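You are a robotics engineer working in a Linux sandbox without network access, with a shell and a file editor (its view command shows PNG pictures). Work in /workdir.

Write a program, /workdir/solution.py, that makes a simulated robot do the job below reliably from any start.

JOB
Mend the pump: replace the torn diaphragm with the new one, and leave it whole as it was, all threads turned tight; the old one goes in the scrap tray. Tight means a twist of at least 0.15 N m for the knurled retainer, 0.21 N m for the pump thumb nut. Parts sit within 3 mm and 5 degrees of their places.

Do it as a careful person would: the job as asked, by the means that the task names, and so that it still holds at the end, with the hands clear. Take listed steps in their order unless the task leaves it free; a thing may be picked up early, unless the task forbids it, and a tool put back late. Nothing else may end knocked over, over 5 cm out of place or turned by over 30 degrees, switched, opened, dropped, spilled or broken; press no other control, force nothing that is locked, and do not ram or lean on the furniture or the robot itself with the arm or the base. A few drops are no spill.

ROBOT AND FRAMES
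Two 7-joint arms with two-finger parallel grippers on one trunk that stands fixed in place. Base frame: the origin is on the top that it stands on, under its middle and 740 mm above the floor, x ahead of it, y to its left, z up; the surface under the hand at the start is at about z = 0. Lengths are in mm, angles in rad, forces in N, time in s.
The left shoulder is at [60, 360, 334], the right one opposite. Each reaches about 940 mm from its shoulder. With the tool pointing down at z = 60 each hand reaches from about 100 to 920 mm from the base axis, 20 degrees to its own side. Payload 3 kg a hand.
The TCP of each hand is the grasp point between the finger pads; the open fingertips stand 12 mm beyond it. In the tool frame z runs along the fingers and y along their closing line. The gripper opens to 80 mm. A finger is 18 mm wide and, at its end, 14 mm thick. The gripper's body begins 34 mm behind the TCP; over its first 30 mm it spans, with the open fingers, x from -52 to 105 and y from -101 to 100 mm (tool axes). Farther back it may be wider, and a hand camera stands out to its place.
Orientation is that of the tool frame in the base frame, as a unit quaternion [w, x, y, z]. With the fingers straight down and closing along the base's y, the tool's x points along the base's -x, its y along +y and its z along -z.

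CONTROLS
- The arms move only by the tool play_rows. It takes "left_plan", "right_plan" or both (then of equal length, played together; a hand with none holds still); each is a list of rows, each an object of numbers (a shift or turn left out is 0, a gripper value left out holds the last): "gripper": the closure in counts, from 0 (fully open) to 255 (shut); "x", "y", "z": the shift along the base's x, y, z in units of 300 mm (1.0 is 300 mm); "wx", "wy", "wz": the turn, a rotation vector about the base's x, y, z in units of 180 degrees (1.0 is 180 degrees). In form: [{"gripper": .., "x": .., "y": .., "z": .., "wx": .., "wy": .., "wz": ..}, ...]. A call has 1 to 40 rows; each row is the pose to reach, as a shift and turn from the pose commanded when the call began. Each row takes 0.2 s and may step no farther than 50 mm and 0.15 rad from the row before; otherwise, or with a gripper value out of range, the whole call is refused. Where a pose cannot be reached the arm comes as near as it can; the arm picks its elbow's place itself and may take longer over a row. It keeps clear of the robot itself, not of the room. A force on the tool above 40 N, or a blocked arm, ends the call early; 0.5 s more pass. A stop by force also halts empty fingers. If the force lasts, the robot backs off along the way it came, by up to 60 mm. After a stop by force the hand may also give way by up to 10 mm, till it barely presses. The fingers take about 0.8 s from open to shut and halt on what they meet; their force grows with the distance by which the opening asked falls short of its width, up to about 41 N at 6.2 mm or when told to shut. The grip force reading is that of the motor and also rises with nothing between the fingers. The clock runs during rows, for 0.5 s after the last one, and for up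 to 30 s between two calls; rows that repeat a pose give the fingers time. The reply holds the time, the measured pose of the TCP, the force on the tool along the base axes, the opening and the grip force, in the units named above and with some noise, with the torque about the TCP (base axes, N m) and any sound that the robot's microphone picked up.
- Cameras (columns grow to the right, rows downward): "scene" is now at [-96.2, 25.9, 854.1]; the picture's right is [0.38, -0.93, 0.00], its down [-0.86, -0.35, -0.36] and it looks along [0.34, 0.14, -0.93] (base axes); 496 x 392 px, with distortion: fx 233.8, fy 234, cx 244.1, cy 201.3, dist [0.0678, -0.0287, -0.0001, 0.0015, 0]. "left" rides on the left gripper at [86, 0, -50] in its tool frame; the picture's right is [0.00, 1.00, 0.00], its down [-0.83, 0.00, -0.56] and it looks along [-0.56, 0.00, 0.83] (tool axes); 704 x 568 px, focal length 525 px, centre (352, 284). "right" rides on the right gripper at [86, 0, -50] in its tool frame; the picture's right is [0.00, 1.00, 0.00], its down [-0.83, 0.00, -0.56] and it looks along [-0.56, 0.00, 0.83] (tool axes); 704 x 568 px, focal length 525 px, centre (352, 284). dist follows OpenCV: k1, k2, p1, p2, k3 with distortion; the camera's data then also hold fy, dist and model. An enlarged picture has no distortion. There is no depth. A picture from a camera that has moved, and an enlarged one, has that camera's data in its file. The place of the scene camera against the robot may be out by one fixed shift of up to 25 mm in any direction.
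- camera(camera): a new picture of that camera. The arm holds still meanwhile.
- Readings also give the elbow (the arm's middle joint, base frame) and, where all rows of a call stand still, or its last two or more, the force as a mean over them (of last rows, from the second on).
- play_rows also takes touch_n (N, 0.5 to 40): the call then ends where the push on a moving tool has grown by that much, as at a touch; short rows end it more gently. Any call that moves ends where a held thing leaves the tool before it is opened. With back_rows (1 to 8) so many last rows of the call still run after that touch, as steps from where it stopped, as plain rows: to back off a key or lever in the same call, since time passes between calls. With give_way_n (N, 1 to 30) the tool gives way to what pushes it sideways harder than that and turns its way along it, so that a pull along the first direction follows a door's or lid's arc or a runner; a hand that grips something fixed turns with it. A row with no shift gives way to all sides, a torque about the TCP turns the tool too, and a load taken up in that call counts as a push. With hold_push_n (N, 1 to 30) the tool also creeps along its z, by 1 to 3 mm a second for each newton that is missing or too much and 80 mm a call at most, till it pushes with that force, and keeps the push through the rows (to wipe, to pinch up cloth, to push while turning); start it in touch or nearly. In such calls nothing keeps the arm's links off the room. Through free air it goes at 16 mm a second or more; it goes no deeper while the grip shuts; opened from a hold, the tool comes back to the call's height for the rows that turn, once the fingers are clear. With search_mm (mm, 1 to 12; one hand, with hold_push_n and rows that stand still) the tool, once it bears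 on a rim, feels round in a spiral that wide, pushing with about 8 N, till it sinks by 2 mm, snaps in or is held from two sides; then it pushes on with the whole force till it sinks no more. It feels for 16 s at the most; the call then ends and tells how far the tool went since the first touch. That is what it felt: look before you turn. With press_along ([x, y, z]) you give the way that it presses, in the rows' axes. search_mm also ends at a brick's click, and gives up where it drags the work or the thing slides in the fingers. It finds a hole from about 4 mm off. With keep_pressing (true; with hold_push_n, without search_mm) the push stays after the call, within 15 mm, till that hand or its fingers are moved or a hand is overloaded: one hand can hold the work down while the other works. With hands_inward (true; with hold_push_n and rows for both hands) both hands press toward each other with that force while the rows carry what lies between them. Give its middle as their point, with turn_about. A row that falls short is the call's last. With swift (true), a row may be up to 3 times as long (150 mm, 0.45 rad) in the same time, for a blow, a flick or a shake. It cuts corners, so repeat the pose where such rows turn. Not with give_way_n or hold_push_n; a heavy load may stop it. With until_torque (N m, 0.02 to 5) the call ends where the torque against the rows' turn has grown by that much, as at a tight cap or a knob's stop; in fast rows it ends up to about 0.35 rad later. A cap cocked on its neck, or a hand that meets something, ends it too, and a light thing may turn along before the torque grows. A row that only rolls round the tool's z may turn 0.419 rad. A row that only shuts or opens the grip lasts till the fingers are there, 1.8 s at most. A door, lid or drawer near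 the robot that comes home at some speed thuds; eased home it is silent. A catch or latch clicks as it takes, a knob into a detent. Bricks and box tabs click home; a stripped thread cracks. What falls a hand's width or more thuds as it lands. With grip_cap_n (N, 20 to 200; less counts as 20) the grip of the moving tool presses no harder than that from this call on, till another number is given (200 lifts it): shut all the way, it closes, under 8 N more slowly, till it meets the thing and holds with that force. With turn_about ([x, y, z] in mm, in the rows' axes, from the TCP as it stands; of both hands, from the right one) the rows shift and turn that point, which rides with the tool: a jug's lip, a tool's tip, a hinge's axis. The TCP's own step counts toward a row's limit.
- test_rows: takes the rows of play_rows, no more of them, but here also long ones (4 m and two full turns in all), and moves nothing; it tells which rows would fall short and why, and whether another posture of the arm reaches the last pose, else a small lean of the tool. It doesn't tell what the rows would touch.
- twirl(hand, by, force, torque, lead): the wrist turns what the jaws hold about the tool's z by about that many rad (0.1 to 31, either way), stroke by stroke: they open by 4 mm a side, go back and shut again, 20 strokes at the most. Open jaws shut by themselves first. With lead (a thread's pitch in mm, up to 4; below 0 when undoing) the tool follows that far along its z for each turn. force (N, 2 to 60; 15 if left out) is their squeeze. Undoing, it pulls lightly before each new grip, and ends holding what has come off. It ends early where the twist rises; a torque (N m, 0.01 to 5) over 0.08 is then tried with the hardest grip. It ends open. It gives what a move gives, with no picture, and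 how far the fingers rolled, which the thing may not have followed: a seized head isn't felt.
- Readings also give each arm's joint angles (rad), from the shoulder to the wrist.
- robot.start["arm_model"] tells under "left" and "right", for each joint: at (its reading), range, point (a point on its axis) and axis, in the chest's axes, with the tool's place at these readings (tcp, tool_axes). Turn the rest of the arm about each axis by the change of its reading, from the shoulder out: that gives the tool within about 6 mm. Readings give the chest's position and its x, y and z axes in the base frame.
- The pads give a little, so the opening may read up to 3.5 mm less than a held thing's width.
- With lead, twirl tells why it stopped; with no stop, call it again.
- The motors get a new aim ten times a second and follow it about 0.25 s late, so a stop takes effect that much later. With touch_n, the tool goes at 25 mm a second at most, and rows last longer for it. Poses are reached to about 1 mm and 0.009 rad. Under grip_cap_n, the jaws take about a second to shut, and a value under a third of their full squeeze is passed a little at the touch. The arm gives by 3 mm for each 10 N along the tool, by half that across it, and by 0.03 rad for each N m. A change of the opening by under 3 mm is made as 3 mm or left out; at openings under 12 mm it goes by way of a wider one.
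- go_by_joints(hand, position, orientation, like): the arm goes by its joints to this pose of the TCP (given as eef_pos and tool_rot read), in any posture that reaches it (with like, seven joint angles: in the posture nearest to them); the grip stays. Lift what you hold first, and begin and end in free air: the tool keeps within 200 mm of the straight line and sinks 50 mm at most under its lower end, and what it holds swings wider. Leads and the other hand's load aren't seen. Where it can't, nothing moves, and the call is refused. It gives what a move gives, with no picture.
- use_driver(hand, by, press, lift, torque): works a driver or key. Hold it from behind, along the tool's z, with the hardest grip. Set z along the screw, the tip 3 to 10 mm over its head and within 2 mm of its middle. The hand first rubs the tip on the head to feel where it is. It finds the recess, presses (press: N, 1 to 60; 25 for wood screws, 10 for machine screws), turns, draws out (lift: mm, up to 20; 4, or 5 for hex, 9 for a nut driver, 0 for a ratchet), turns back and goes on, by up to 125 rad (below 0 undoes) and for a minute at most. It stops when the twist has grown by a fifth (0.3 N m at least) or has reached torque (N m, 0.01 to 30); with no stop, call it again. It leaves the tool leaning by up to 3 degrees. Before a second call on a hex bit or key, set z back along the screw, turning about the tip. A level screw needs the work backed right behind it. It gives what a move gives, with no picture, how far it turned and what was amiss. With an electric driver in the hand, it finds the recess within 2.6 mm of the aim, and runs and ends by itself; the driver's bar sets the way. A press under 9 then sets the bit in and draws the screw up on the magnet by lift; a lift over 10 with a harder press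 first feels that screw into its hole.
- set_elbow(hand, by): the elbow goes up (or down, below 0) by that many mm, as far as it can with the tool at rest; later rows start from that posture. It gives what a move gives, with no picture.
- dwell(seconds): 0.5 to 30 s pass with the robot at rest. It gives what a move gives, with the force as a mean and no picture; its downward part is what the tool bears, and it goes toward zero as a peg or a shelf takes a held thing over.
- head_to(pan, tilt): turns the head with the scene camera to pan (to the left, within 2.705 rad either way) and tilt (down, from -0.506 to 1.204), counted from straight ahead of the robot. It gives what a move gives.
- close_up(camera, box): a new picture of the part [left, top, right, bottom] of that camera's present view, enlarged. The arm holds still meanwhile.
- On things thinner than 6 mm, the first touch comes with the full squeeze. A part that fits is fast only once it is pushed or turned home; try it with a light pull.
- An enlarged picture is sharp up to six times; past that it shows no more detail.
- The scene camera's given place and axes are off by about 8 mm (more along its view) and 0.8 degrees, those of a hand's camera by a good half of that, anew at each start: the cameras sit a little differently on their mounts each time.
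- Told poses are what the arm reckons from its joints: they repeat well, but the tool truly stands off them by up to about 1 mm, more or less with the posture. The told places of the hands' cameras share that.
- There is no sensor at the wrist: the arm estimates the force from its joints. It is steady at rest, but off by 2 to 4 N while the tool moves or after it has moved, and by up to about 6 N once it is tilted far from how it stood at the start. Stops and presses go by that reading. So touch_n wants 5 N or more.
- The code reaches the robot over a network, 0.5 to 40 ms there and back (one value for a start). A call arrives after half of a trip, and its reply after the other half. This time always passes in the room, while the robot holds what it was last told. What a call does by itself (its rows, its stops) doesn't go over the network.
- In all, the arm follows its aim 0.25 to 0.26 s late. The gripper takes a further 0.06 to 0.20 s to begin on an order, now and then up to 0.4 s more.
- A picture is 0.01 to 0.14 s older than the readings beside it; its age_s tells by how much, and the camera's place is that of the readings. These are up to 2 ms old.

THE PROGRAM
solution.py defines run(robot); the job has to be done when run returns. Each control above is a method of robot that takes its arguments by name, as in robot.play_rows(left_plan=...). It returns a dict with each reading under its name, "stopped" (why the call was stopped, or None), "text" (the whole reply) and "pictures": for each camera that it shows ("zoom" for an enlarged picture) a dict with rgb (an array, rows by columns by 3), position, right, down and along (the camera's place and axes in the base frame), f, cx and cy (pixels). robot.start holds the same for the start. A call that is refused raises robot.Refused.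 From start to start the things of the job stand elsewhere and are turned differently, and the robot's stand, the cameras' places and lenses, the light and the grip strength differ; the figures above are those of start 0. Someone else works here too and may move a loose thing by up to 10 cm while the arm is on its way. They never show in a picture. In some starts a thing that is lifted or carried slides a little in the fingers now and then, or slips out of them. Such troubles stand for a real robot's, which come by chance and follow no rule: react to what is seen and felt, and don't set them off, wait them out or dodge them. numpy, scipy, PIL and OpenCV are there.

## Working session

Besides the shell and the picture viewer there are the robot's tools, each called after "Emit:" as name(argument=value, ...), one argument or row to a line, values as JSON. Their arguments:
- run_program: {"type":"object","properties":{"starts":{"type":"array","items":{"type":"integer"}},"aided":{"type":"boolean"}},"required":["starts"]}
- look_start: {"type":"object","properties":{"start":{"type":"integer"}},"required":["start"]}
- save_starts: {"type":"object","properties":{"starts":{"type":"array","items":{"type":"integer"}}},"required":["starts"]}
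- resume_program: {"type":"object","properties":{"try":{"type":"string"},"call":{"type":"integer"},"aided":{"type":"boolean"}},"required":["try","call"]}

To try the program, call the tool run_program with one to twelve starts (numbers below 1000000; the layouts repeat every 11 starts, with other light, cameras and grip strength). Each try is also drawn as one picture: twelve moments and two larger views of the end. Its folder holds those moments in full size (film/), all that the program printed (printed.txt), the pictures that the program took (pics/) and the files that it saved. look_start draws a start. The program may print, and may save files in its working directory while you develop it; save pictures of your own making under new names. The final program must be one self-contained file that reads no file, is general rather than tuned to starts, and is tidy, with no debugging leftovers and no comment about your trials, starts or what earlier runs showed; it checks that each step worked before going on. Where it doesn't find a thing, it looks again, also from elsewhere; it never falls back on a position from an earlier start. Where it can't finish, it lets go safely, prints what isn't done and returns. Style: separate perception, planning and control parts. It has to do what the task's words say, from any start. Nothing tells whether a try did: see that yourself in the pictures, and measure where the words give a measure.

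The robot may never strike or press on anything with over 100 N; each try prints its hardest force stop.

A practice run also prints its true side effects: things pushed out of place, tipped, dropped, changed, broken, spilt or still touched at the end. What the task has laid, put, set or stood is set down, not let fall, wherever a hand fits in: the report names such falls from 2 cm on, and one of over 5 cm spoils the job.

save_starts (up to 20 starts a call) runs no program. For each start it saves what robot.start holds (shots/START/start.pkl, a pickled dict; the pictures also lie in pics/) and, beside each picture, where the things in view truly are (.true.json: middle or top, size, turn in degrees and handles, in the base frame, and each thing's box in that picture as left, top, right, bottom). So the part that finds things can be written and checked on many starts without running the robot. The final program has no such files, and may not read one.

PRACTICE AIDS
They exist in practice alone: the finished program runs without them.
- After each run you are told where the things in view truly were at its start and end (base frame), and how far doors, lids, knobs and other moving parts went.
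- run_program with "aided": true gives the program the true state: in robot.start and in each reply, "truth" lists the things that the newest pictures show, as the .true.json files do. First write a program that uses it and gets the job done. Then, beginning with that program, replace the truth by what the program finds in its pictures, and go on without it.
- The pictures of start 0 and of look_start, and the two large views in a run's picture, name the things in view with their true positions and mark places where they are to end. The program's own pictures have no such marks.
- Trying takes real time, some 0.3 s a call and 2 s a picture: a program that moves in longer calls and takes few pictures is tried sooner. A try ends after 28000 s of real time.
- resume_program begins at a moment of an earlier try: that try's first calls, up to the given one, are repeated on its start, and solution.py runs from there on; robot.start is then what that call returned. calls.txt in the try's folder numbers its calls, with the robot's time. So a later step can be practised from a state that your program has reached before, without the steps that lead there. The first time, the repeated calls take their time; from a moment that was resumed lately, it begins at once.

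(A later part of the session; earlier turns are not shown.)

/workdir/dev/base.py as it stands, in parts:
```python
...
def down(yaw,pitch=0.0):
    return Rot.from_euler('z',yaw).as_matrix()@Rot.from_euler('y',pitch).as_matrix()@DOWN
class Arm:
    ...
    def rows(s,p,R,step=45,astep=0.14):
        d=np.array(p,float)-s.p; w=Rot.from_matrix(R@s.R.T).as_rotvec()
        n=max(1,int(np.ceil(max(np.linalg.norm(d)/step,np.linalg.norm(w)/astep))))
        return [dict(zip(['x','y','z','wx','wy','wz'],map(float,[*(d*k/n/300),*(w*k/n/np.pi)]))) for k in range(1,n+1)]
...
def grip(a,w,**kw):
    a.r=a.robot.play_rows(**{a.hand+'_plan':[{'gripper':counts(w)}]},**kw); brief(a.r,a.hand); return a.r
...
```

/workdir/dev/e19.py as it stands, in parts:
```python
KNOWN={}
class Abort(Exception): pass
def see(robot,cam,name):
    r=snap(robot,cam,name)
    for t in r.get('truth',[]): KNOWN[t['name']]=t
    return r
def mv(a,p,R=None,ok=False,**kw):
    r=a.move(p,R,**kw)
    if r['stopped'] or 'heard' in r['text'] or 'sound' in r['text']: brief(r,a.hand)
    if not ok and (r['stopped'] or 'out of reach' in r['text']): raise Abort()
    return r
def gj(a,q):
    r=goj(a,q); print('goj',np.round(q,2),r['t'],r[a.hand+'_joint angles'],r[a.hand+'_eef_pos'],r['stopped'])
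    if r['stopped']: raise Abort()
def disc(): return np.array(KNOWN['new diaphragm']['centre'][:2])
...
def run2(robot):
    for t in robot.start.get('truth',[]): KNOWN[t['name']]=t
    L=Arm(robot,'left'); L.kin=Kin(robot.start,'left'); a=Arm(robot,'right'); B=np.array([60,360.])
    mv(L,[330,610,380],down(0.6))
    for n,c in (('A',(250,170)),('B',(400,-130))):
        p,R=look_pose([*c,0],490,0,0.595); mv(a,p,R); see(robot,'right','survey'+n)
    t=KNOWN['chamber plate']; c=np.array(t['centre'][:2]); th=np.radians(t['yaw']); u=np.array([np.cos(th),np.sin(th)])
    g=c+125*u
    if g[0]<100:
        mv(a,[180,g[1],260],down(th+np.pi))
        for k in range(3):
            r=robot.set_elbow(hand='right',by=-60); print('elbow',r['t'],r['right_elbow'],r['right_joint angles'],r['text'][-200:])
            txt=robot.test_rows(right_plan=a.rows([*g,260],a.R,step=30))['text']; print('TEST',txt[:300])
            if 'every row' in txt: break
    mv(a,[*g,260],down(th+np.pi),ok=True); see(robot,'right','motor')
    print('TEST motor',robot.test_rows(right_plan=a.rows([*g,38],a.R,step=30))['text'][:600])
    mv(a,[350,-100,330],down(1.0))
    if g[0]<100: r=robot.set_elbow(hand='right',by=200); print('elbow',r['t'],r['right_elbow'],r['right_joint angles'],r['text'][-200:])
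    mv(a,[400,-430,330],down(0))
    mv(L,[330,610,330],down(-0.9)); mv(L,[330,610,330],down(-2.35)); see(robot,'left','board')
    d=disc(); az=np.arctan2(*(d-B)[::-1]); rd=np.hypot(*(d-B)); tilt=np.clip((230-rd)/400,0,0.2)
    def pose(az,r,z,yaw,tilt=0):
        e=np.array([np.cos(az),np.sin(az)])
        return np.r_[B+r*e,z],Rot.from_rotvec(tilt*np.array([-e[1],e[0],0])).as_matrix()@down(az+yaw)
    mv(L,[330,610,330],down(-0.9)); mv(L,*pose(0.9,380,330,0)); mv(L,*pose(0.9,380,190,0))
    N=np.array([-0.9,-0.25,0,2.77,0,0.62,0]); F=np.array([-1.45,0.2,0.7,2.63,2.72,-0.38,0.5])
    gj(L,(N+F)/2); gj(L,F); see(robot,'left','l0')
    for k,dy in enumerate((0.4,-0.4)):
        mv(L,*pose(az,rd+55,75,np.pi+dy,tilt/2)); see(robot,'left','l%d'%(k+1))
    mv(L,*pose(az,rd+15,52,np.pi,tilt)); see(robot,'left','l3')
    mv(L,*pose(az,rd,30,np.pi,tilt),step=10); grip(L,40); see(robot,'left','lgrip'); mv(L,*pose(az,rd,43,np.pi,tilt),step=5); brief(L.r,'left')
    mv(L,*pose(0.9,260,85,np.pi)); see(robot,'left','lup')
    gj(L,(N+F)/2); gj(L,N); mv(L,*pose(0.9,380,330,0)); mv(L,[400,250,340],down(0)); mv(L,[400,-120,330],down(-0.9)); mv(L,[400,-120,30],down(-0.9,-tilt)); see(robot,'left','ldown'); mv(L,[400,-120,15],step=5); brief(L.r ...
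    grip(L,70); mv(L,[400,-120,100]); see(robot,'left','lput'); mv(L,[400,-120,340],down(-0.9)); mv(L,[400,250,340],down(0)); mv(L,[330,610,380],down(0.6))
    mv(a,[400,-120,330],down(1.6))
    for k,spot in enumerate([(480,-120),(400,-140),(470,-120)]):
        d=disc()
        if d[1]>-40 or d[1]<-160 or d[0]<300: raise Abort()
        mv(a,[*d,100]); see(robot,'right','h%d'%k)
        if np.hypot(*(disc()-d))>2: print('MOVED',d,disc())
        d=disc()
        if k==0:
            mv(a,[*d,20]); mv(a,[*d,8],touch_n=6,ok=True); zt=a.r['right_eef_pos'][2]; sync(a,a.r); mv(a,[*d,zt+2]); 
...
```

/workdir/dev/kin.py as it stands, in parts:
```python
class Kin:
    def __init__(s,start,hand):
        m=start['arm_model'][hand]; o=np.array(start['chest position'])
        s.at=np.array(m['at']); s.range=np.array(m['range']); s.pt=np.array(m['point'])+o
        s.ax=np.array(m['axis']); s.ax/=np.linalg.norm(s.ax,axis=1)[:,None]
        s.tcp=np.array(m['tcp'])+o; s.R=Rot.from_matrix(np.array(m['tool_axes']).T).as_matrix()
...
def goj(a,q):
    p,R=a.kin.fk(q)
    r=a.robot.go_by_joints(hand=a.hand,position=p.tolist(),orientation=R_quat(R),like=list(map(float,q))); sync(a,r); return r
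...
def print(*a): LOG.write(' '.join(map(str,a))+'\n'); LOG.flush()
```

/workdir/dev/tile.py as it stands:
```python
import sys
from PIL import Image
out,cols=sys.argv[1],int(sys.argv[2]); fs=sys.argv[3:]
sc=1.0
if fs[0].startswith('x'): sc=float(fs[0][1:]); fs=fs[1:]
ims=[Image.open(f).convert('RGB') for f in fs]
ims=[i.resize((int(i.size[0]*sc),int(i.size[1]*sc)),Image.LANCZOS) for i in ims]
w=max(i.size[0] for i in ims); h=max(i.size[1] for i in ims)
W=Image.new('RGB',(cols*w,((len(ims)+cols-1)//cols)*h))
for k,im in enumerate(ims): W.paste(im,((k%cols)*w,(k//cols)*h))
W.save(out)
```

Emit:
run_program(
  starts=[15,21],
  aided=true,
)

```text
start 15: the program ran to its end; ended at 9 s after 6 calls; force stops 0; side effects: none; picture: runs/019_start15/film.png
truly, at the start (base frame, mm): pump body middle [112.0, 191.0, 71.0], turned -150.0 degrees; new diaphragm middle [182.0, 499.0, 22.0], turned -94.0 degrees; chamber plate middle [151.0, 214.0, 90.0], turned -150.0 degrees; valve plate middle [151.0, 214.0, 102.0], turned -150.0 degrees; head gasket middle [151.0, 214.0, 109.0], turned -150.0 degrees; pump head middle [146.0, 223.0, 121.0], turned -150.0 degrees; pump thumb nut middle [189.0, 236.0, 139.0], turned -150.0 degrees; pump thumb nut middle [113.0, 192.0, 139.0], turned -150.0 degrees; pump scrap top [184.0, -112.0, 4.0], turned -73.0 degrees; pump leaflet middle [488.0, 170.0, 133.0], turned -90.0 degrees
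truly, at the end (base frame, mm): pump body middle [112.0, 191.0, 71.0], turned -150.0 degrees; chamber plate middle [151.0, 214.0, 90.0], turned -150.0 degrees; valve plate middle [151.0, 214.0, 102.0], turned -150.0 degrees; head gasket middle [151.0, 214.0, 109.0], turned -150.0 degrees; pump head middle [146.0, 223.0, 121.0], turned -150.0 degrees; pump thumb nut middle [189.0, 236.0, 139.0], turned -150.0 degrees; pump thumb nut middle [113.0, 192.0, 139.0], turned -150.0 degrees; pump leaflet middle [488.0, 170.0, 133.0], turned -90.0 degrees; scrap tray middle [184.0, -112.0, 18.0], turned -73.0 degrees; red hose plug middle [316.0, 692.0, 15.0], turned 0.0 degrees; red hose plug middle [354.0, 692.0, 15.0], turned -180.0 degrees; yellow hose plug middle [282.0, 692.0, 15.0], turned -178.0 degrees; blue hose plug middle [388.0, 692.0, 15.0], turned -177.0 degrees; yellow hose plug middle [244.0, 692.0, 15.0], turned -179.0 degrees; blue hose plug middle [426.0, 692.0, 15.0], turned -179.0 degrees; green hose plug middle [460.0, 692.0, 15.0], turned -179.0 degrees

start 21: the program crashed; ended at 41 s after 32 calls; force stops 0; side effects: pump diaphragm is still touched; picture: runs/019_start21/film.png
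truly, at the start (base frame, mm): pump body middle [207.0, 282.0, 71.0], turned -95.0 degrees; new diaphragm middle [159.0, 479.0, 22.0], turned -108.0 degrees; chamber plate middle [211.0, 327.0, 90.0], turned -95.0 degrees; valve plate middle [211.0, 327.0, 102.0], turned -95.0 degrees; head gasket middle [211.0, 327.0, 109.0], turned -95.0 degrees; pump head middle [201.0, 328.0, 121.0], turned -95.0 degrees; pump thumb nut middle [215.0, 371.0, 139.0], turned -95.0 degrees; pump thumb nut middle [207.0, 283.0, 139.0], turned -95.0 degrees; pump scrap top [153.0, -134.0, 4.0], turned -98.0 degrees; pump leaflet middle [457.0, 220.0, 133.0], turned -93.0 degrees; yellow hose plug middle [244.0, 692.0, 15.0], turned -179.0 degrees; yellow hose middle [262.0, 783.0, 11.0]; yellow hose plug middle [282.0, 692.0, 15.0], turned -178.0 degrees; red hose plug middle [316.0, 692.0, 15.0], turned 0.0 degrees; red hose middle [335.0, 784.0, 11.0]; red hose plug middle [354.0, 692.0, 15.0], turned -180.0 degrees
truly, at the end (base frame, mm): pump body middle [207.0, 282.0, 71.0], turned -95.0 degrees; new diaphragm middle [223.0, 566.0, 76.0], turned -106.0 degrees; chamber plate middle [211.0, 327.0, 90.0], turned -95.0 degrees; valve plate middle [211.0, 327.0, 102.0], turned -95.0 degrees; head gasket middle [211.0, 327.0, 109.0], turned -95.0 degrees; pump head middle [201.0, 328.0, 121.0], turned -95.0 degrees; pump thumb nut middle [215.0, 371.0, 139.0], turned -95.0 degrees; pump thumb nut middle [207.0, 283.0, 139.0], turned -95.0 degrees; pump scrap top [153.0, -134.0, 4.0], turned -98.0 degrees; spares board middle [138.0, 528.0, 14.0], turned -108.0 degrees; sensor hose board middle [362.0, 766.0, 4.0], turned -90.0 degrees; teal t-shirt middle [353.0, -387.0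, 36.0], its own corners (two of the hem, then the upper outer ends) [[357.0, -466.0, 5.0], [349.0, -394.0, 5.0], [451.0, -338.0, 5.0], [276.0, -442.0, 5.0]], the middle of its top edge [376.0, -303.0, 9.0], 20% lying open; soft goods tote middle [362.0, -390.0, 45.0], turned -90.0 degrees; green hose plug middle [498.0, 692.0, 15.0], turned 0.0 degrees; pump leaflet middle [457.0, 220.0, 133.0], turned -93.0 degrees
Traceback (most recent call last):
  File "solution.py", line 137, in run
    try: run2(robot)
         ~~~~^^^^^^^
  File "solution.py", line 171, in run2
    gj(L,(N+F)/2); gj(L,N); mv(L,*pose(0.9,380,330,0)); mv(L,[400,250,340],down(0)); mv(L,[400,-120,330],down(-0.9)); mv(L,[400,-120,30],down(-0.9,-tilt)); see(robot,'left','ldown'); mv(L,[400,-120,15],step=5); brief(L.r,'left')
    ~~^^^^^^^^^^^
  File "solution.py", line 133, in gj
    r=goj(a,q); print('goj',np.round(q,2),r['t'],r[a.hand+'_joint angles'],r[a.hand+'_eef_pos'],r['stopped'])
  File "solution.py", line 77, in goj
    r=a.robot.go_by_joints(hand=a.hand,position=p.tolist(),orientation=R_quat(R),like=list(map(float,q))); sync(a,r); return r
Refused: it found no way there; nothing moved
```

```bash
cd /workdir; cut -c1-230 runs/019_start15/log.txt | sed 's/None//; s/  */ /g' | head -70; echo; grep -v '^move' runs/019_start21/log.txt | cut -c1-200
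```

```text
move left [330 610 380] -> [329.5 609.8 379.8] [-0.431, -0.62, -0.271, 2.515, -0.161, 1.234, -0.002]
move right [292.8 170. 400.4] -> [292.9 169.3 400.7] [0.744, 0.258, 0.276, 1.583, 0.429, 1.634, 0.979]
move right [ 442.8 -130. 400.4] -> [ 442.6 -131. 400.7] [0.401, -0.002, 0.019, 1.869, 0.241, 1.819, 0.417]
move right [180. 151.5 260. ] -> [187.4 142.9 264.5] [0.782, 0.0, 0.536, 2.251, 0.017, 0.899, 0.803]
 t 8.7 [187.4, 142.9, 264.5] yaw 29.0 F [-0.8, -0.4, 0.5] T [0.01, -0.11, 0.03] open 80.0 0.1 ['right hand out of reach, approached as far as the arm can: row 10 (row 10: the arm would meet the other arm; short by 13.0 mm an
ABORT

TEST motor every row is in reach
goj [-1.18 -0.02  0.35  2.7   1.36  0.12  0.25] 29.7 [-1.093, -0.023, 0.269, 2.702, 1.347, 0.115, 0.262] [305.9, 717.9, 158.4] None
goj [-1.45  0.2   0.7   2.63  2.72 -0.38  0.5 ] 32.3 [-1.44, 0.201, 0.691, 2.628, 2.726, -0.384, 0.492] [226.5, 564.7, 96.6] None
  t 38.9 [158.0, 480.0, 30.4] yaw -129.5 F [-1.9, 0.3, 1.3] T [-0.13, -0.23, -0.1] open 50.7 37.2 None []
  t 40.1 [158.3, 479.4, 42.7] yaw -129.6 F [-0.7, -0.6, -0.2] T [-0.09, -0.09, -0.18] open 50.7 37.6 None []
```

```bash
cd /workdir && tail -8 runs/019_start21/calls.txt; tail -12 runs/019_start21/log.txt | cut -c1-200; python3 - <<'E'
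import pickle
st=pickle.load(open('shots/21/start.pkl','rb'))
open('dev/model21.py','w').write('MODEL='+repr({k:st[k] for k in('arm_model','chest position')})+'\n')
E
cat dev/base.py dev/kin.py dev/exp.py dev/model21.py > solution.py && cat >> solution.py <<'E'
def run(robot):
    robot.start=robot.dwell(seconds=0.5)
    L=Arm(robot,'left'); L.kin=Kin(MODEL,'left')
    N=np.array([-0.9,-0.25,0,2.77,0,0.62,0]); F=np.array([-1.45,0.2,0.7,2.63,2.72,-0.38,0.5])
    print(robot.start['left_joint angles'],robot.start['left_eef_pos'])
    def tr(q):
        try: r=goj(L,q); print('OK',np.round(q,2),r['t'],r['left_joint angles'],r['left_eef_pos'],r['stopped'],r['left_opening']); return True
        except robot.Refused as e: print('REFUSED',np.round(q,2),e); return False
    tr(F)
    for t in (0.85,0.7,0.5,0.3,0.15,0):
        tr(N+(F-N)*t)
E
```

```text
24 36.6 s play_rows
25 36.6 s camera
26 37.8 s play_rows
27 38.9 s play_rows
28 38.9 s camera
29 40.1 s play_rows
30 41.2 s play_rows
31 41.2 s camera
move left [296.2 657.7 330. ] -> [296.3 658.  330.1] None [-1.234, -0.541, 0.309, 2.587, 0.182, 1.082, -0.148]
move left [296.2 657.7 190. ] -> [297.  657.6 190.2] None [-1.222, -0.265, 0.349, 2.766, 0.155, 0.632, -0.11]
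goj [-1.18 -0.02  0.35  2.7   1.36  0.12  0.25] 29.7 [-1.093, -0.023, 0.269, 2.702, 1.347, 0.115, 0.262] [305.9, 717.9, 158.4] None
goj [-1.45  0.2   0.7   2.63  2.72 -0.38  0.5 ] 32.3 [-1.44, 0.201, 0.691, 2.628, 2.726, -0.384, 0.492] [226.5, 564.7, 96.6] None
move left [194.2 521.3  75. ] -> [193.5 522.   74.6] None [-1.468, 0.246, 0.726, 2.73, 2.683, -0.347, 0.976]
move left [194.2 521.3  75. ] -> [193.9 521.9  74.2] None [-1.651, 0.288, 0.953, 2.759, 2.503, -0.368, 0.387]
move left [168.6 490.5  52. ] -> [168.2 491.3  51.5] None [-1.398, 0.342, 0.703, 2.796, 2.517, -0.325, 0.798]
move left [159. 479.  30.] -> [158.2 479.8  29.2] None [-1.182, 0.372, 0.532, 2.841, 2.407, -0.215, 0.955]
  t 38.9 [158.0, 480.0, 30.4] yaw -129.5 F [-1.9, 0.3, 1.3] T [-0.13, -0.23, -0.1] open 50.7 37.2 None []
move left [159. 479.  43.] -> [158.3 479.4  42.7] None [-1.312, 0.34, 0.646, 2.843, 2.471, -0.264, 0.873]
  t 40.1 [158.3, 479.4, 42.7] yaw -129.6 F [-0.7, -0.6, -0.2] T [-0.09, -0.09, -0.18] open 50.7 37.6 None []
move left [221.6 563.7  85. ] -> [221.4 565.3  84.5] None [-1.574, 0.26, 0.824, 2.646, 2.59, -0.367, 0.656]
```

Emit:
resume_program(
  try="019_start21",
  call=31,
  aided=true,
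)

```text
start 21: the program ran to its end; ended at 51 s after 8 calls; force stops 0; side effects: pump diaphragm is still touched; picture: runs/020_start21/film.png
truly, at the start (base frame, mm): pump body middle [207.0, 282.0, 71.0], turned -95.0 degrees; new diaphragm middle [159.0, 479.0, 22.0], turned -108.0 degrees; chamber plate middle [211.0, 327.0, 90.0], turned -95.0 degrees; valve plate middle [211.0, 327.0, 102.0], turned -95.0 degrees; head gasket middle [211.0, 327.0, 109.0], turned -95.0 degrees; pump head middle [201.0, 328.0, 121.0], turned -95.0 degrees; pump thumb nut middle [215.0, 371.0, 139.0], turned -95.0 degrees; pump thumb nut middle [207.0, 283.0, 139.0], turned -95.0 degrees; pump scrap top [153.0, -134.0, 4.0], turned -98.0 degrees; pump leaflet middle [457.0, 220.0, 133.0], turned -93.0 degrees; yellow hose plug middle [244.0, 692.0, 15.0], turned -179.0 degrees; yellow hose middle [262.0, 783.0, 11.0]; yellow hose plug middle [282.0, 692.0, 15.0], turned -178.0 degrees; red hose plug middle [316.0, 692.0, 15.0], turned 0.0 degrees; red hose middle [335.0, 784.0, 11.0]; red hose plug middle [354.0, 692.0, 15.0], turned -180.0 degrees
truly, at the end (base frame, mm): pump body middle [207.0, 282.0, 71.0], turned -95.0 degrees; new diaphragm middle [295.0, 656.0, 181.0], turned 74.0 degrees; chamber plate middle [211.0, 327.0, 90.0], turned -95.0 degrees; valve plate middle [211.0, 327.0, 102.0], turned -95.0 degrees; head gasket middle [211.0, 327.0, 109.0], turned -95.0 degrees; pump head middle [201.0, 328.0, 121.0], turned -95.0 degrees; pump thumb nut middle [215.0, 371.0, 139.0], turned -95.0 degrees; pump thumb nut middle [207.0, 283.0, 139.0], turned -95.0 degrees; pump scrap top [153.0, -134.0, 4.0], turned -98.0 degrees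; sensor hose board middle [362.0, 766.0, 4.0], turned -90.0 degrees; green hose plug middle [498.0, 692.0, 15.0], turned 0.0 degrees; spares board middle [138.0, 528.0, 14.0], turned -108.0 degrees; green hose middle [479.0, 784.0, 11.0]; teal t-shirt middle [353.0, -387.0, 36.0], its own corners (two of the hem, then the upper outer ends) [[357.0, -466.0, 5.0], [349.0, -394.0, 5.0], [451.0, -338.0, 5.0], [276.0, -442.0, 5.0]], the middle of its top edge [376.0, -303.0, 9.0], 20% lying open; soft goods tote middle [362.0, -390.0, 45.0], turned -90.0 degrees
```

```bash
cd /workdir && cat runs/020*/log.txt
```

```text
[-1.571, 0.258, 0.822, 2.649, 2.59, -0.365, 0.658] [221.2, 565.1, 84.4]
OK [-1.45  0.2   0.7   2.63  2.72 -0.38  0.5 ] 43.2 [-1.428, 0.201, 0.674, 2.628, 2.73, -0.38, 0.487] [225.6, 565.4, 95.8] None 50.7
OK [-1.37  0.13  0.6   2.65  2.31 -0.23  0.42] 44.5 [-1.321, 0.129, 0.548, 2.653, 2.32, -0.225, 0.421] [230.9, 641.7, 104.3] None 50.7
OK [-1.28  0.06  0.49  2.67  1.9  -0.08  0.35] 45.9 [-1.239, 0.066, 0.447, 2.667, 1.922, -0.082, 0.332] [259.1, 694.4, 126.4] None 50.7
OK [-1.18 -0.02  0.35  2.7   1.36  0.12  0.25] 47.3 [-1.246, -0.026, 0.422, 2.698, 1.381, 0.122, 0.236] [305.0, 717.8, 158.7] None 50.7
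OK [-1.06 -0.12  0.21  2.73  0.82  0.32  0.15] 48.8 [-1.091, -0.117, 0.236, 2.728, 0.827, 0.323, 0.141] [331.1, 699.0, 179.5] None 50.7
OK [-0.98 -0.18  0.1   2.75  0.41  0.47  0.08] 50.0 [-0.962, -0.182, 0.082, 2.749, 0.412, 0.468, 0.072] [325.4, 675.5, 186.1] None 50.7
OK [-0.9  -0.25  0.    2.77  0.    0.62  0.  ] 51.3 [-0.881, -0.251, -0.019, 2.773, -0.009, 0.616, 0.012] [296.6, 657.9, 189.5] None 50.7
```

```bash
cd /workdir
python3 - <<'E'
s=open('dev/e19.py').read()
s=s.replace("gj(L,(N+F)/2); gj(L,F);","[gj(L,N+(F-N)*t) for t in (0.5,1)];").replace("gj(L,(N+F)/2); gj(L,N);","[gj(L,N+(F-N)*t) for t in (0.8,0.6,0.4,0.2,0)];")
s=s.replace("mv(a,[180,g[1],260],down(th+np.pi))","mv(a,[200,60,260],down(th+np.pi)); mv(a,[160,80,175])").replace("a.rows([*g,260],a.R,step=30)","a.rows([*g,175],a.R,step=30)").replace("mv(a,[*g,260],down(th+np.pi),ok=True)","mv(a,[200,60,260] if g[0]>100 else a.p,down(th+np.pi)); mv(a,[*g,175],ok=True)")
s=s.replace("    mv(a,[350,-100,330],down(1.0))","    mv(a,[200,60,230]); mv(a,[350,-100,330],down(1.0))")
open('dev/e19.py','w').write(s)
E
cat dev/base.py dev/kin.py dev/exp.py dev/e19.py > solution.py
```

```text
(no output)
```

Emit:
run_program(
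  starts=[15,11,12],
  aided=true,
)

```text
start 15: the program ran to its end; ended at 113 s after 101 calls; force stops 1, the hardest at 40 N; side effects: none; picture: runs/021_start15/film.png
truly, at the start (base frame, mm): pump body middle [112.0, 191.0, 71.0], turned -150.0 degrees; new diaphragm middle [182.0, 499.0, 22.0], turned -94.0 degrees; chamber plate middle [151.0, 214.0, 90.0], turned -150.0 degrees; valve plate middle [151.0, 214.0, 102.0], turned -150.0 degrees; head gasket middle [151.0, 214.0, 109.0], turned -150.0 degrees; pump head middle [146.0, 223.0, 121.0], turned -150.0 degrees; pump thumb nut middle [189.0, 236.0, 139.0], turned -150.0 degrees; pump thumb nut middle [113.0, 192.0, 139.0], turned -150.0 degrees; pump scrap top [184.0, -112.0, 4.0], turned -73.0 degrees; pump leaflet middle [488.0, 170.0, 133.0], turned -90.0 degrees
truly, at the end (base frame, mm): pump body middle [112.0, 191.0, 71.0], turned -150.0 degrees; new diaphragm middle [470.0, -121.0, 2.0], turned -13.0 degrees; chamber plate middle [151.0, 214.0, 90.0], turned -150.0 degrees; valve plate middle [151.0, 214.0, 102.0], turned -150.0 degrees; head gasket middle [151.0, 214.0, 109.0], turned -150.0 degrees; pump head middle [146.0, 223.0, 121.0], turned -150.0 degrees; pump thumb nut middle [189.0, 236.0, 139.0], turned -150.0 degrees; pump thumb nut middle [113.0, 192.0, 139.0], turned -150.0 degrees; pump scrap top [184.0, -112.0, 4.0], turned -73.0 degrees; pump leaflet middle [490.0, 175.0, 133.0], turned -90.0 degrees; scrap tray middle [184.0, -112.0, 18.0], turned -73.0 degrees; soft goods tote middle [362.0, -390.0, 45.0], turned -90.0 degrees; red hose plug middle [316.0, 692.0, 15.0], turned 0.0 degrees; red hose plug middle [354.0, 692.0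, 15.0], turned -180.0 degrees; yellow hose plug middle [282.0, 692.0, 15.0], turned -178.0 degrees; blue hose plug middle [388.0, 692.0, 15.0], turned -177.0 degrees

start 11: the program ran to its end; ended at 93 s after 76 calls; force stops 0; side effects: none; picture: runs/021_start11/film.png
truly, at the start (base frame, mm): pump body middle [163.0, 174.0, 71.0], turned -131.0 degrees; new diaphragm middle [223.0, 505.0, 22.0], turned -86.0 degrees; chamber plate middle [192.0, 208.0, 90.0], turned -131.0 degrees; valve plate middle [192.0, 208.0, 102.0], turned -131.0 degrees; head gasket middle [192.0, 208.0, 109.0], turned -131.0 degrees; pump head middle [185.0, 214.0, 121.0], turned -131.0 degrees; pump thumb nut middle [221.0, 241.0, 139.0], turned -131.0 degrees; pump thumb nut middle [163.0, 175.0, 139.0], turned -131.0 degrees; pump scrap top [162.0, -61.0, 4.0], turned -120.0 degrees; pump leaflet middle [444.0, 209.0, 133.0], turned -76.0 degrees; blue hose plug middle [426.0, 742.0, 15.0], turned -179.0 degrees; green hose plug middle [460.0, 742.0, 15.0], turned -179.0 degrees; blue hose plug middle [388.0, 742.0, 15.0], turned -177.0 degrees; green hose plug middle [498.0, 742.0, 15.0], turned 0.0 degrees; red hose plug middle [354.0, 742.0, 15.0], turned -180.0 degrees; red hose plug middle [316.0, 742.0, 15.0], turned 0.0 degrees
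truly, at the end (base frame, mm): pump body middle [163.0, 174.0, 71.0], turned -131.0 degrees; new diaphragm middle [481.0, -119.0, 2.0], turned -11.0 degrees; chamber plate middle [192.0, 208.0, 90.0], turned -131.0 degrees; valve plate middle [192.0, 208.0, 102.0], turned -131.0 degrees; head gasket middle [192.0, 208.0, 109.0], turned -131.0 degrees; pump head middle [185.0, 214.0, 121.0], turned -131.0 degrees; pump thumb nut middle [221.0, 241.0, 139.0], turned -131.0 degrees; pump thumb nut middle [163.0, 175.0, 139.0], turned -131.0 degrees; pump scrap top [162.0, -61.0, 4.0], turned -120.0 degrees; soft goods tote middle [362.0, -340.0, 45.0], turned -90.0 degrees; pump leaflet middle [444.0, 209.0, 133.0], turned -76.0 degrees; scrap tray middle [162.0, -61.0, 18.0], turned -120.0 degrees; red hose plug middle [316.0, 742.0, 15.0], turned 0.0 degrees; red hose plug middle [354.0, 742.0, 15.0], turned -180.0 degrees; yellow hose plug middle [282.0, 742.0, 15.0], turned -178.0 degrees; blue hose plug middle [388.0, 742.0, 15.0], turned -177.0 degrees

start 12: the program ran to its end; ended at 108 s after 96 calls; force stops 0; side effects: none; picture: runs/021_start12/film.png
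truly, at the start (base frame, mm): pump body middle [144.0, 142.0, 71.0], turned -76.0 degrees; new diaphragm middle [160.0, 484.0, 22.0], turned -108.0 degrees; chamber plate middle [133.0, 185.0, 90.0], turned -76.0 degrees; head gasket middle [133.0, 185.0, 109.0], turned -76.0 degrees; pump head middle [123.0, 183.0, 121.0], turned -76.0 degrees; pump thumb nut middle [123.0, 228.0, 139.0], turned -76.0 degrees; pump thumb nut middle [144.0, 143.0, 139.0], turned -76.0 degrees; pump scrap top [182.0, -117.0, 4.0], turned -102.0 degrees; pump leaflet middle [478.0, 218.0, 133.0], turned -80.0 degrees; blue hose plug middle [388.0, 692.0, 15.0], turned -177.0 degrees; red hose plug middle [354.0, 692.0, 15.0], turned -180.0 degrees; blue hose plug middle [426.0, 692.0, 15.0], turned -179.0 degrees
truly, at the end (base frame, mm): pump body middle [144.0, 142.0, 71.0], turned -76.0 degrees; new diaphragm middle [470.0, -120.0, 2.0], turned -31.0 degrees; chamber plate middle [133.0, 185.0, 90.0], turned -76.0 degrees; head gasket middle [133.0, 185.0, 109.0], turned -76.0 degrees; pump head middle [123.0, 183.0, 121.0], turned -76.0 degrees; pump thumb nut middle [123.0, 228.0, 139.0], turned -76.0 degrees; pump thumb nut middle [144.0, 143.0, 139.0], turned -76.0 degrees; pump scrap top [182.0, -117.0, 4.0], turned -102.0 degrees; soft goods tote middle [362.0, -390.0, 45.0], turned -90.0 degrees; scrap tray middle [182.0, -117.0, 18.0], turned -102.0 degrees; pump leaflet middle [478.0, 218.0, 133.0], turned -80.0 degrees; red hose plug middle [354.0, 692.0, 15.0], turned -180.0 degrees; sensor hose board middle [362.0, 766.0, 4.0], turned -90.0 degrees; red hose middle [335.0, 784.0, 11.0]; yellow hose middle [262.0, 783.0, 11.0]; blue hose middle [407.0, 784.0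, 11.0]
```

```bash
cd /workdir; for s in 15 11 12; do echo == $s; grep -v -e '^move' -e '^goj' runs/021_start$s/log.txt | cut -c1-250; done; grep -A9 'move right.* 8.\]' runs/021_start11/log.txt | cut -c1-100
```

```text
== 15
elbow 11.7 [-65.8, -253.1, 615.8] [-0.178, -0.469, 1.573, 2.512, 0.719, 0.766, 0.312] _elbow: [-65.8, -253.1, 615.8]
right hand out of reach, approached as far as the arm can: row 1
chest position: [0.1, 0.0, 334.0]
chest axes: [[1.0, -0.0001, 0.0], [0.0001, 1.0, 0.0], [0.0, 0.0, 1.0]]
TEST every row is in reach
TEST motor every row is in reach
elbow 19.2 [-18.1, -383.0, 650.0] [0.504, -0.496, 0.211, 2.562, 0.113, 1.068, -0.365] ]
right_elbow: [-18.1, -383.0, 650.0]
right hand out of reach, approached as far as the arm can: row 1
chest position: [0.1, 0.0, 334.0]
chest axes: [[1.0, 0.0, 0.0], [0.0, 1.0, 0.0], [0.0, 0.0, 1.0]]
  t 45.6 [182.2, 498.9, 30.5] yaw -131.3 F [-0.2, 0.7, -0.9] T [0.14, 0.02, 0.19] open 50.4 40.0 None []
  t 46.8 [182.0, 498.6, 42.9] yaw -131.3 F [0.1, 1.3, -0.8] T [0.04, 0.05, 0.09] open 50.2 39.5 None []
  t 64.3 [400.2, -120.0, 15.2] yaw -51.3 F [1.2, 0.3, -0.4] T [0.05, 0.1, 0.07] open 50.2 39.6 None []
  t 65.5 [400.2, -120.0, 15.1] yaw -51.3 F [1.1, 0.3, -0.4] T [0.06, 0.09, 0.06] open 70.2 0.2 None []
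  t 79.8 [400.3, -120.3, 12.3] yaw 91.6 F [-1.0, 0.9, -2.3] T [-0.18, -0.11, 0.14] open 80.0 0.1 stopped in row 1 (right hand): the force on the tool passed its limit at 40 N (the readings are from after the stop); the commanded pose is now the measu
  t 79.8 [400.3, -120.3, 12.3] yaw 91.6 F [-1.0, 0.9, -2.3] T [-0.18, -0.11, 0.14] open 80.0 0.1 stopped in row 1 (right hand): the force on the tool passed its limit at 40 N (the readings are from after the stop); the commanded pose is now the measu
  t 85.2 [400.9, -119.1, 13.4] yaw 91.6 F [-0.1, -0.6, -0.7] T [-0.06, -0.07, 0.04] open 49.9 40.5 None []
  t 86.5 [399.6, -119.6, 170.1] yaw 91.6 F [-0.1, -0.2, -0.8] T [-0.05, 0.07, 0.01] open 49.9 40.6 None []
  t 89.9 [480.0, -119.7, 14.1] yaw 91.6 F [-1.1, 2.8, 1.5] T [-0.45, -0.11, 0.14] open 49.9 39.6 None []
  t 91.0 [480.0, -119.7, 14.0] yaw 91.6 F [-1.0, 2.7, 1.6] T [-0.45, -0.11, 0.15] open 80.0 0.0 None []
disc (480, -120) [ 480. -120.]
  t 95.9 [480.2, -119.6, 12.7] yaw 91.6 F [-1.5, -0.8, -0.3] T [0.03, -0.01, 0.21] open 49.9 40.6 None []
  t 97.2 [480.2, -119.9, 170.7] yaw 91.6 F [-0.2, 0.7, -3.0] T [-0.18, -0.03, -0.05] open 49.9 39.8 None []
  t 100.6 [399.7, -139.7, 13.8] yaw 91.6 F [-1.8, -0.5, 0.6] T [-0.15, -0.15, 0.17] open 49.9 39.8 None []
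  t 101.7 [399.7, -139.7, 13.8] yaw 91.6 F [-1.8, -0.5, 0.7] T [-0.13, -0.16, 0.16] open 80.0 0.0 None []
disc (400, -140) [ 400. -140.]
  t 106.6 [400.2, -139.3, 12.8] yaw 91.6 F [-0.4, 0.1, 0.8] T [-0.2, -0.04, 0.11] open 49.9 40.1 None []
  t 108.0 [400.3, -140.2, 170.1] yaw 91.6 F [-1.1, -1.3, 0.0] T [-0.14, -0.2, -0.2] open 49.9 40.3 None []
  t 111.4 [470.2, -119.6, 14.1] yaw 91.6 F [-3.1, -1.1, 1.6] T [0.06, -0.29, 0.05] open 49.9 39.9 None []
  t 112.5 [470.1, -119.6, 14.0] yaw 91.6 F [-2.8, -1.0, 1.4] T [0.02, -0.25, 0.03] open 80.0 0.0 None []
disc (470, -120) [ 470. -121.]
== 11
TEST motor every row is in reach
  t 38.9 [222.7, 505.1, 29.7] yaw -138.4 F [0.8, -0.5, -0.2] T [0.17, 0.09, 0.1] open 50.7 35.3 None []
  t 40.1 [222.5, 505.2, 42.7] yaw -138.4 F [1.5, -1.3, -1.2] T [0.21, 0.13, -0.22] open 50.7 35.3 None []
  t 59.5 [399.9, -121.0, 14.9] yaw -51.6 F [0.7, -0.1, 0.7] T [0.03, 0.08, -0.02] open 50.7 34.7 None []
  t 60.4 [400.0, -120.8, 14.9] yaw -51.6 F [0.7, 0.0, 0.6] T [0.07, 0.06, 0.0] open 69.6 0.1 None []
  t 75.1 [399.6, -120.8, 12.2] yaw 91.8 F [-0.3, 0.0, 3.4] T [0.1, -0.21, 0.04] open 80.1 0.0 stopped in row 1 (right hand): the force on the tool changed by as much as was asked; the commanded pose now lies on the row's line, as far along as the too
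  t 80.7 [400.5, -121.3, 12.9] yaw 91.8 F [-1.2, 0.9, 0.9] T [-0.01, -0.24, 0.1] open 50.7 34.9 None []
  t 82.0 [400.2, -121.2, 169.5] yaw 91.8 F [1.2, 1.1, -2.7] T [0.17, -0.02, 0.14] open 50.7 35.1 None []
  t 85.5 [480.2, -120.3, 13.2] yaw 91.8 F [-0.3, 0.5, 1.0] T [0.22, -0.19, 0.07] open 50.1 35.4 None []
  t 86.7 [480.1, -120.3, 13.2] yaw 91.8 F [-0.1, 0.4, 0.9] T [0.21, -0.17, 0.07] open 80.1 0.1 None []
disc (480, -120) [ 480. -120.]
  t 91.8 [480.5, -120.1, 13.1] yaw 91.8 F [1.6, 1.0, 2.7] T [0.15, 0.25, 0.21] open 50.1 35.0 None []
  t 93.1 [480.4, -120.3, 169.5] yaw 91.6 F [0.3, 0.3, 0.4] T [0.26, -0.15, 0.03] open 39.9 0.1 stopped in row 4 (right hand): the held thing left the tool; the commanded pose is now the measured one []
  t 93.1 [480.4, -120.3, 169.5] yaw 91.6 F [0.3, 0.3, 0.4] T [0.26, -0.15, 0.03] open 39.9 0.1 stopped in row 4 (right hand): the held thing left the tool; the commanded pose is now the measured one []
ABORT
== 12
TEST motor every row is in reach
  t 39.9 [159.6, 483.9, 30.0] yaw -128.9 F [0.3, -1.6, 0.5] T [0.37, 0.03, 0.12] open 50.3 45.9 None []
  t 41.0 [160.0, 483.8, 42.6] yaw -128.9 F [-0.9, -0.9, -1.8] T [0.22, -0.04, 0.14] open 50.3 46.2 None []
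  t 58.7 [400.5, -120.1, 14.2] yaw -51.8 F [0.3, -0.7, 0.0] T [0.14, 0.02, 0.08] open 50.3 46.2 None []
  t 59.8 [400.5, -120.1, 14.2] yaw -51.8 F [0.3, -0.6, 0.2] T [0.13, 0.02, 0.07] open 69.6 0.1 None []
  t 74.1 [400.5, -119.8, 12.2] yaw 91.5 F [-0.3, -0.7, -0.1] T [0.06, -0.07, 0.07] open 79.9 0.0 stopped in row 1 (right hand): the force on the tool changed by as much as was asked; the commanded pose now lies on the row's line, as far along as the 
  t 79.5 [399.8, -120.3, 12.9] yaw 91.5 F [-0.7, 0.3, -1.0] T [-0.11, -0.07, -0.03] open 40.0 0.0 None []
  t 80.8 [399.0, -120.6, 170.7] yaw 91.5 F [0.7, 0.3, 0.2] T [0.02, 0.07, -0.08] open 40.0 0.1 None []
  t 84.4 [479.5, -120.6, 13.5] yaw 91.5 F [-1.4, -0.4, -0.6] T [0.03, -0.2, 0.19] open 40.0 0.1 None []
  t 85.5 [479.5, -120.6, 13.4] yaw 91.5 F [-1.4, -0.4, -0.5] T [0.03, -0.2, 0.18] open 79.9 0.0 None []
disc (480, -120) [460. -72.]
  t 90.6 [459.4, -72.5, 13.0] yaw 91.5 F [0.0, 0.9, -1.1] T [-0.13, -0.01, 0.08] open 50.0 44.6 None []
  t 91.9 [459.4, -72.5, 170.5] yaw 91.5 F [-0.6, 0.2, 0.0] T [-0.2, -0.07, 0.06] open 50.0 44.9 None []
  t 95.5 [400.1, -140.3, 14.1] yaw 91.5 F [-0.2, 0.6, -0.6] T [-0.01, -0.06, 0.09] open 50.0 45.6 None []
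  t 96.6 [400.1, -140.3, 14.1] yaw 91.5 F [-0.2, 0.7, -0.5] T [-0.01, -0.01, 0.08] open 79.9 0.0 None []
disc (400, -140) [ 400. -140.]
  t 101.5 [400.1, -140.3, 12.7] yaw 91.5 F [-1.0, 0.3, 0.2] T [-0.13, -0.12, 0.13] open 50.0 45.4 None []
  t 102.8 [399.8, -140.3, 169.9] yaw 91.5 F [-0.7, -0.4, -1.3] T [0.03, -0.05, -0.04] open 50.0 45.7 None []
  t 106.2 [469.5, -120.6, 13.8] yaw 91.5 F [-0.3, 0.2, 0.3] T [-0.13, -0.08, 0.13] open 50.0 45.6 None []
  t 107.3 [469.6, -120.6, 13.8] yaw 91.5 F [-0.3, 0.2, 0.4] T [-0.1, -0.07, 0.11] open 79.9 0.1 None []
disc (470, -120) [ 470. -120.]
move right [ 400. -121.    8.] -> [ 399.6 -120.8   12.2] stopped in row 1 (right hand): the force on
  t 75.1 [399.6, -120.8, 12.2] yaw 91.8 F [-0.3, 0.0, 3.4] T [0.1, -0.21, 0.04] open 80.1 0.0 stoppe
move right [ 400.  -121.    14.2] -> [ 400.7 -121.    14.2] None [0.675, 0.403, -0.038, 2.616, 0.119
move right [ 400.3 -120.7   14.2] -> [ 400.7 -121.    14.1] None [0.675, 0.405, -0.038, 2.616, 0.119
move right [ 400.6 -120.4   14.2] -> [ 400.9 -120.5   14.2] None [0.677, 0.405, -0.038, 2.615, 0.119
move right [ 400.3 -120.7   14.2] -> [ 401.  -120.5   14.3] None [0.677, 0.405, -0.038, 2.615, 0.119
move right [ 400.  -121.    14.2] -> [ 400.7 -121.5   14. ] None [0.675, 0.403, -0.038, 2.616, 0.119
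move right [ 400.  -121.    12.9] -> [ 400.5 -121.3   13. ] None [0.674, 0.408, -0.037, 2.615, 0.119
  t 80.7 [400.5, -121.3, 12.9] yaw 91.8 F [-1.2, 0.9, 0.9] T [-0.01, -0.24, 0.1] open 50.7 34.9 None
move right [ 400. -121.  170.] -> [ 400.2 -121.2  169.5] None [0.716, -0.096, -0.106, 2.67, -0.021, 
```

```bash
cd /workdir
grep -B1 -A3 'move right \[ 42' runs/021_start15/log.txt | cut -c1-200; python3 dev/tile.py /tmp/a.png 4 x0.68 runs/021_start11/{lgrip,ldown,h0,up0}.png runs/021_start12/{lgrip,ldown,h0,up1}.png runs/021_start15/{surveyA,surveyB,board,motor}.png
```

```text
move right [160.  80. 175.] -> [160.2  79.6 174.9] None [-0.178, -0.469, 1.573, 2.512, 0.717, 0.766, 0.314]
move right [ 42.7 151.5 175. ] -> [ 42.8 151.2 175. ] None [0.506, 0.298, 1.089, 2.335, -0.415, 0.712, 1.374]
TEST motor every row is in reach
move right [200  60 230] -> [200.3  60.2 230.1] None [0.283, -0.281, 0.976, 2.536, 0.332, 0.792, 0.475]
move right [ 350 -100  330] -> [ 349.7 -100.   329.9] None [0.297, -0.527, 0.401, 2.56, 0.227, 1.084, -0.454]
```

View /tmp/a.png

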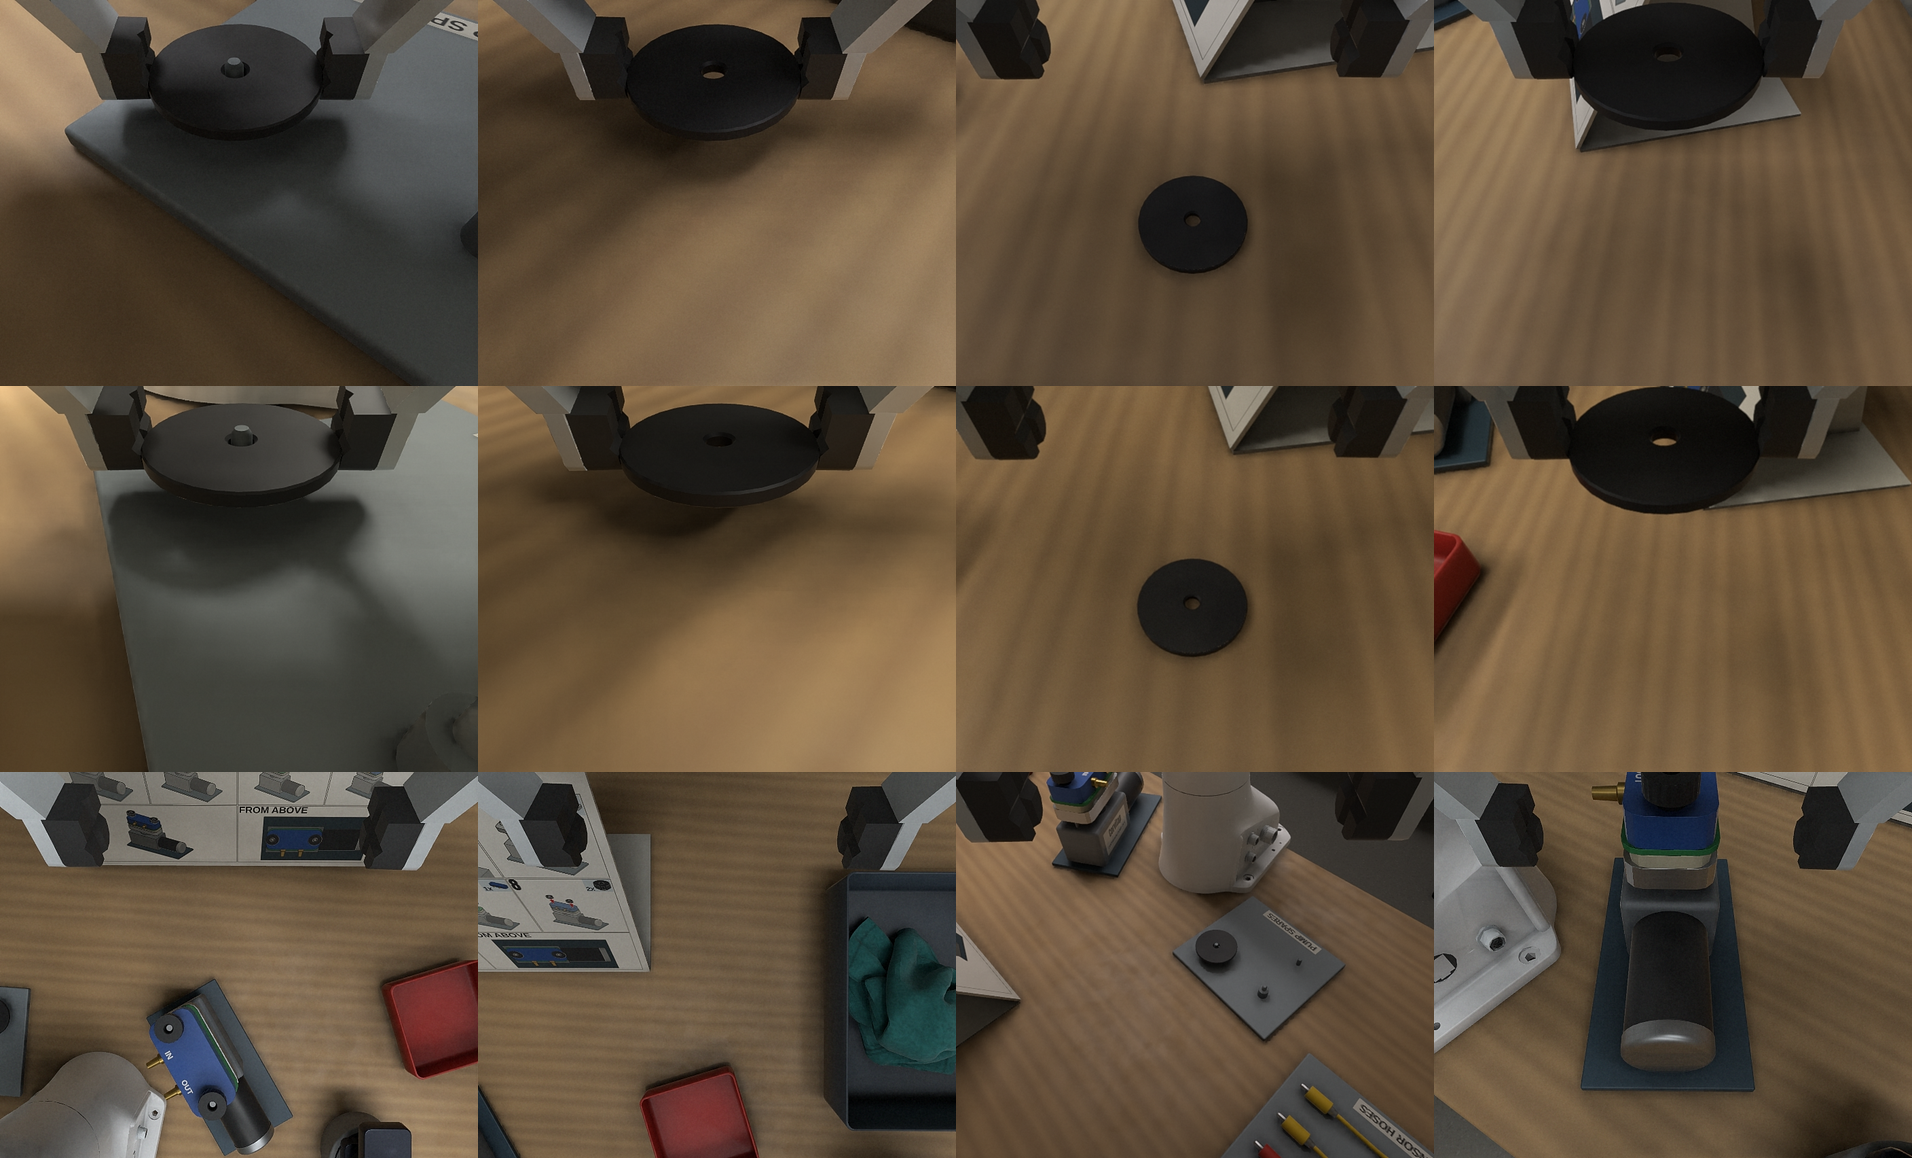

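```bash
cd /workdir && python3 - <<'E'
s=open('dev/e19.py').read()
s=s.replace("mv(L,[400,-120,330],down(-0.9)); mv(L,[400,-120,30],down(-0.9,-tilt))","mv(L,[340,-120,330],down(-1.57)); mv(L,[340,-120,30],down(-1.57,-tilt))").replace("mv(L,[400,-120,15],step=5)","mv(L,[340,-120,15],step=5)").replace("mv(L,[400,-120,100])","mv(L,[340,-120,100])").replace("mv(L,[400,-120,340],down(-0.9))","mv(L,[340,-120,340],down(-1.57))")
i=s.index("    mv(a,[400,-120,330],down(1.6))")
s=s[:i]+'''    mv(a,[340,-130,330],down(1.6)); zt=12.1
    for k,spot in enumerate([(470,-135),(360,-130),(480,-135),(360,-130),(470,-135)]):
        d=disc()
        if d[1]>-40 or d[1]<-170 or d[0]<300: raise Abort()
        mv(a,[*d,100]); see(robot,'right','h%d'%k)
        if np.hypot(*(disc()-d))>2: print('MOVED before look',d,disc())
        d=disc()
        mv(a,[*d,25]); mv(a,[*d,zt+0.5],step=5)
        r=grip(a,40); see(robot,'right','g%d'%k)
        if np.hypot(*(disc()-d))>2 or r['right_opening']<45:
            print('MOVED in descent',d,disc()); grip(a,80); mv(a,[*d,100]); see(robot,'right','m%d'%k); continue
        for p,st in (([*d,40],10),([*d,170],20),([*spot,170],30)):
            r=mv(a,p,step=st,ok=True); print('   open',r['right_opening'],r['right_gripper_force'])
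            if r['stopped']: break
        see(robot,'right','up%d'%k)
        if not r['stopped']: mv(a,[*spot,25],ok=True); mv(a,[*spot,zt+1.5],step=5,ok=True); print('   open',a.r['right_opening'])
        grip(a,80); mv(a,[*a.p[:2],120]); see(robot,'right','put%d'%k); print('disc',spot,KNOWN['new diaphragm'])
'''
open('dev/e22.py','w').write(s)
E
cat dev/base.py dev/kin.py dev/exp.py dev/e22.py > solution.py
```

```text
(no output)
```

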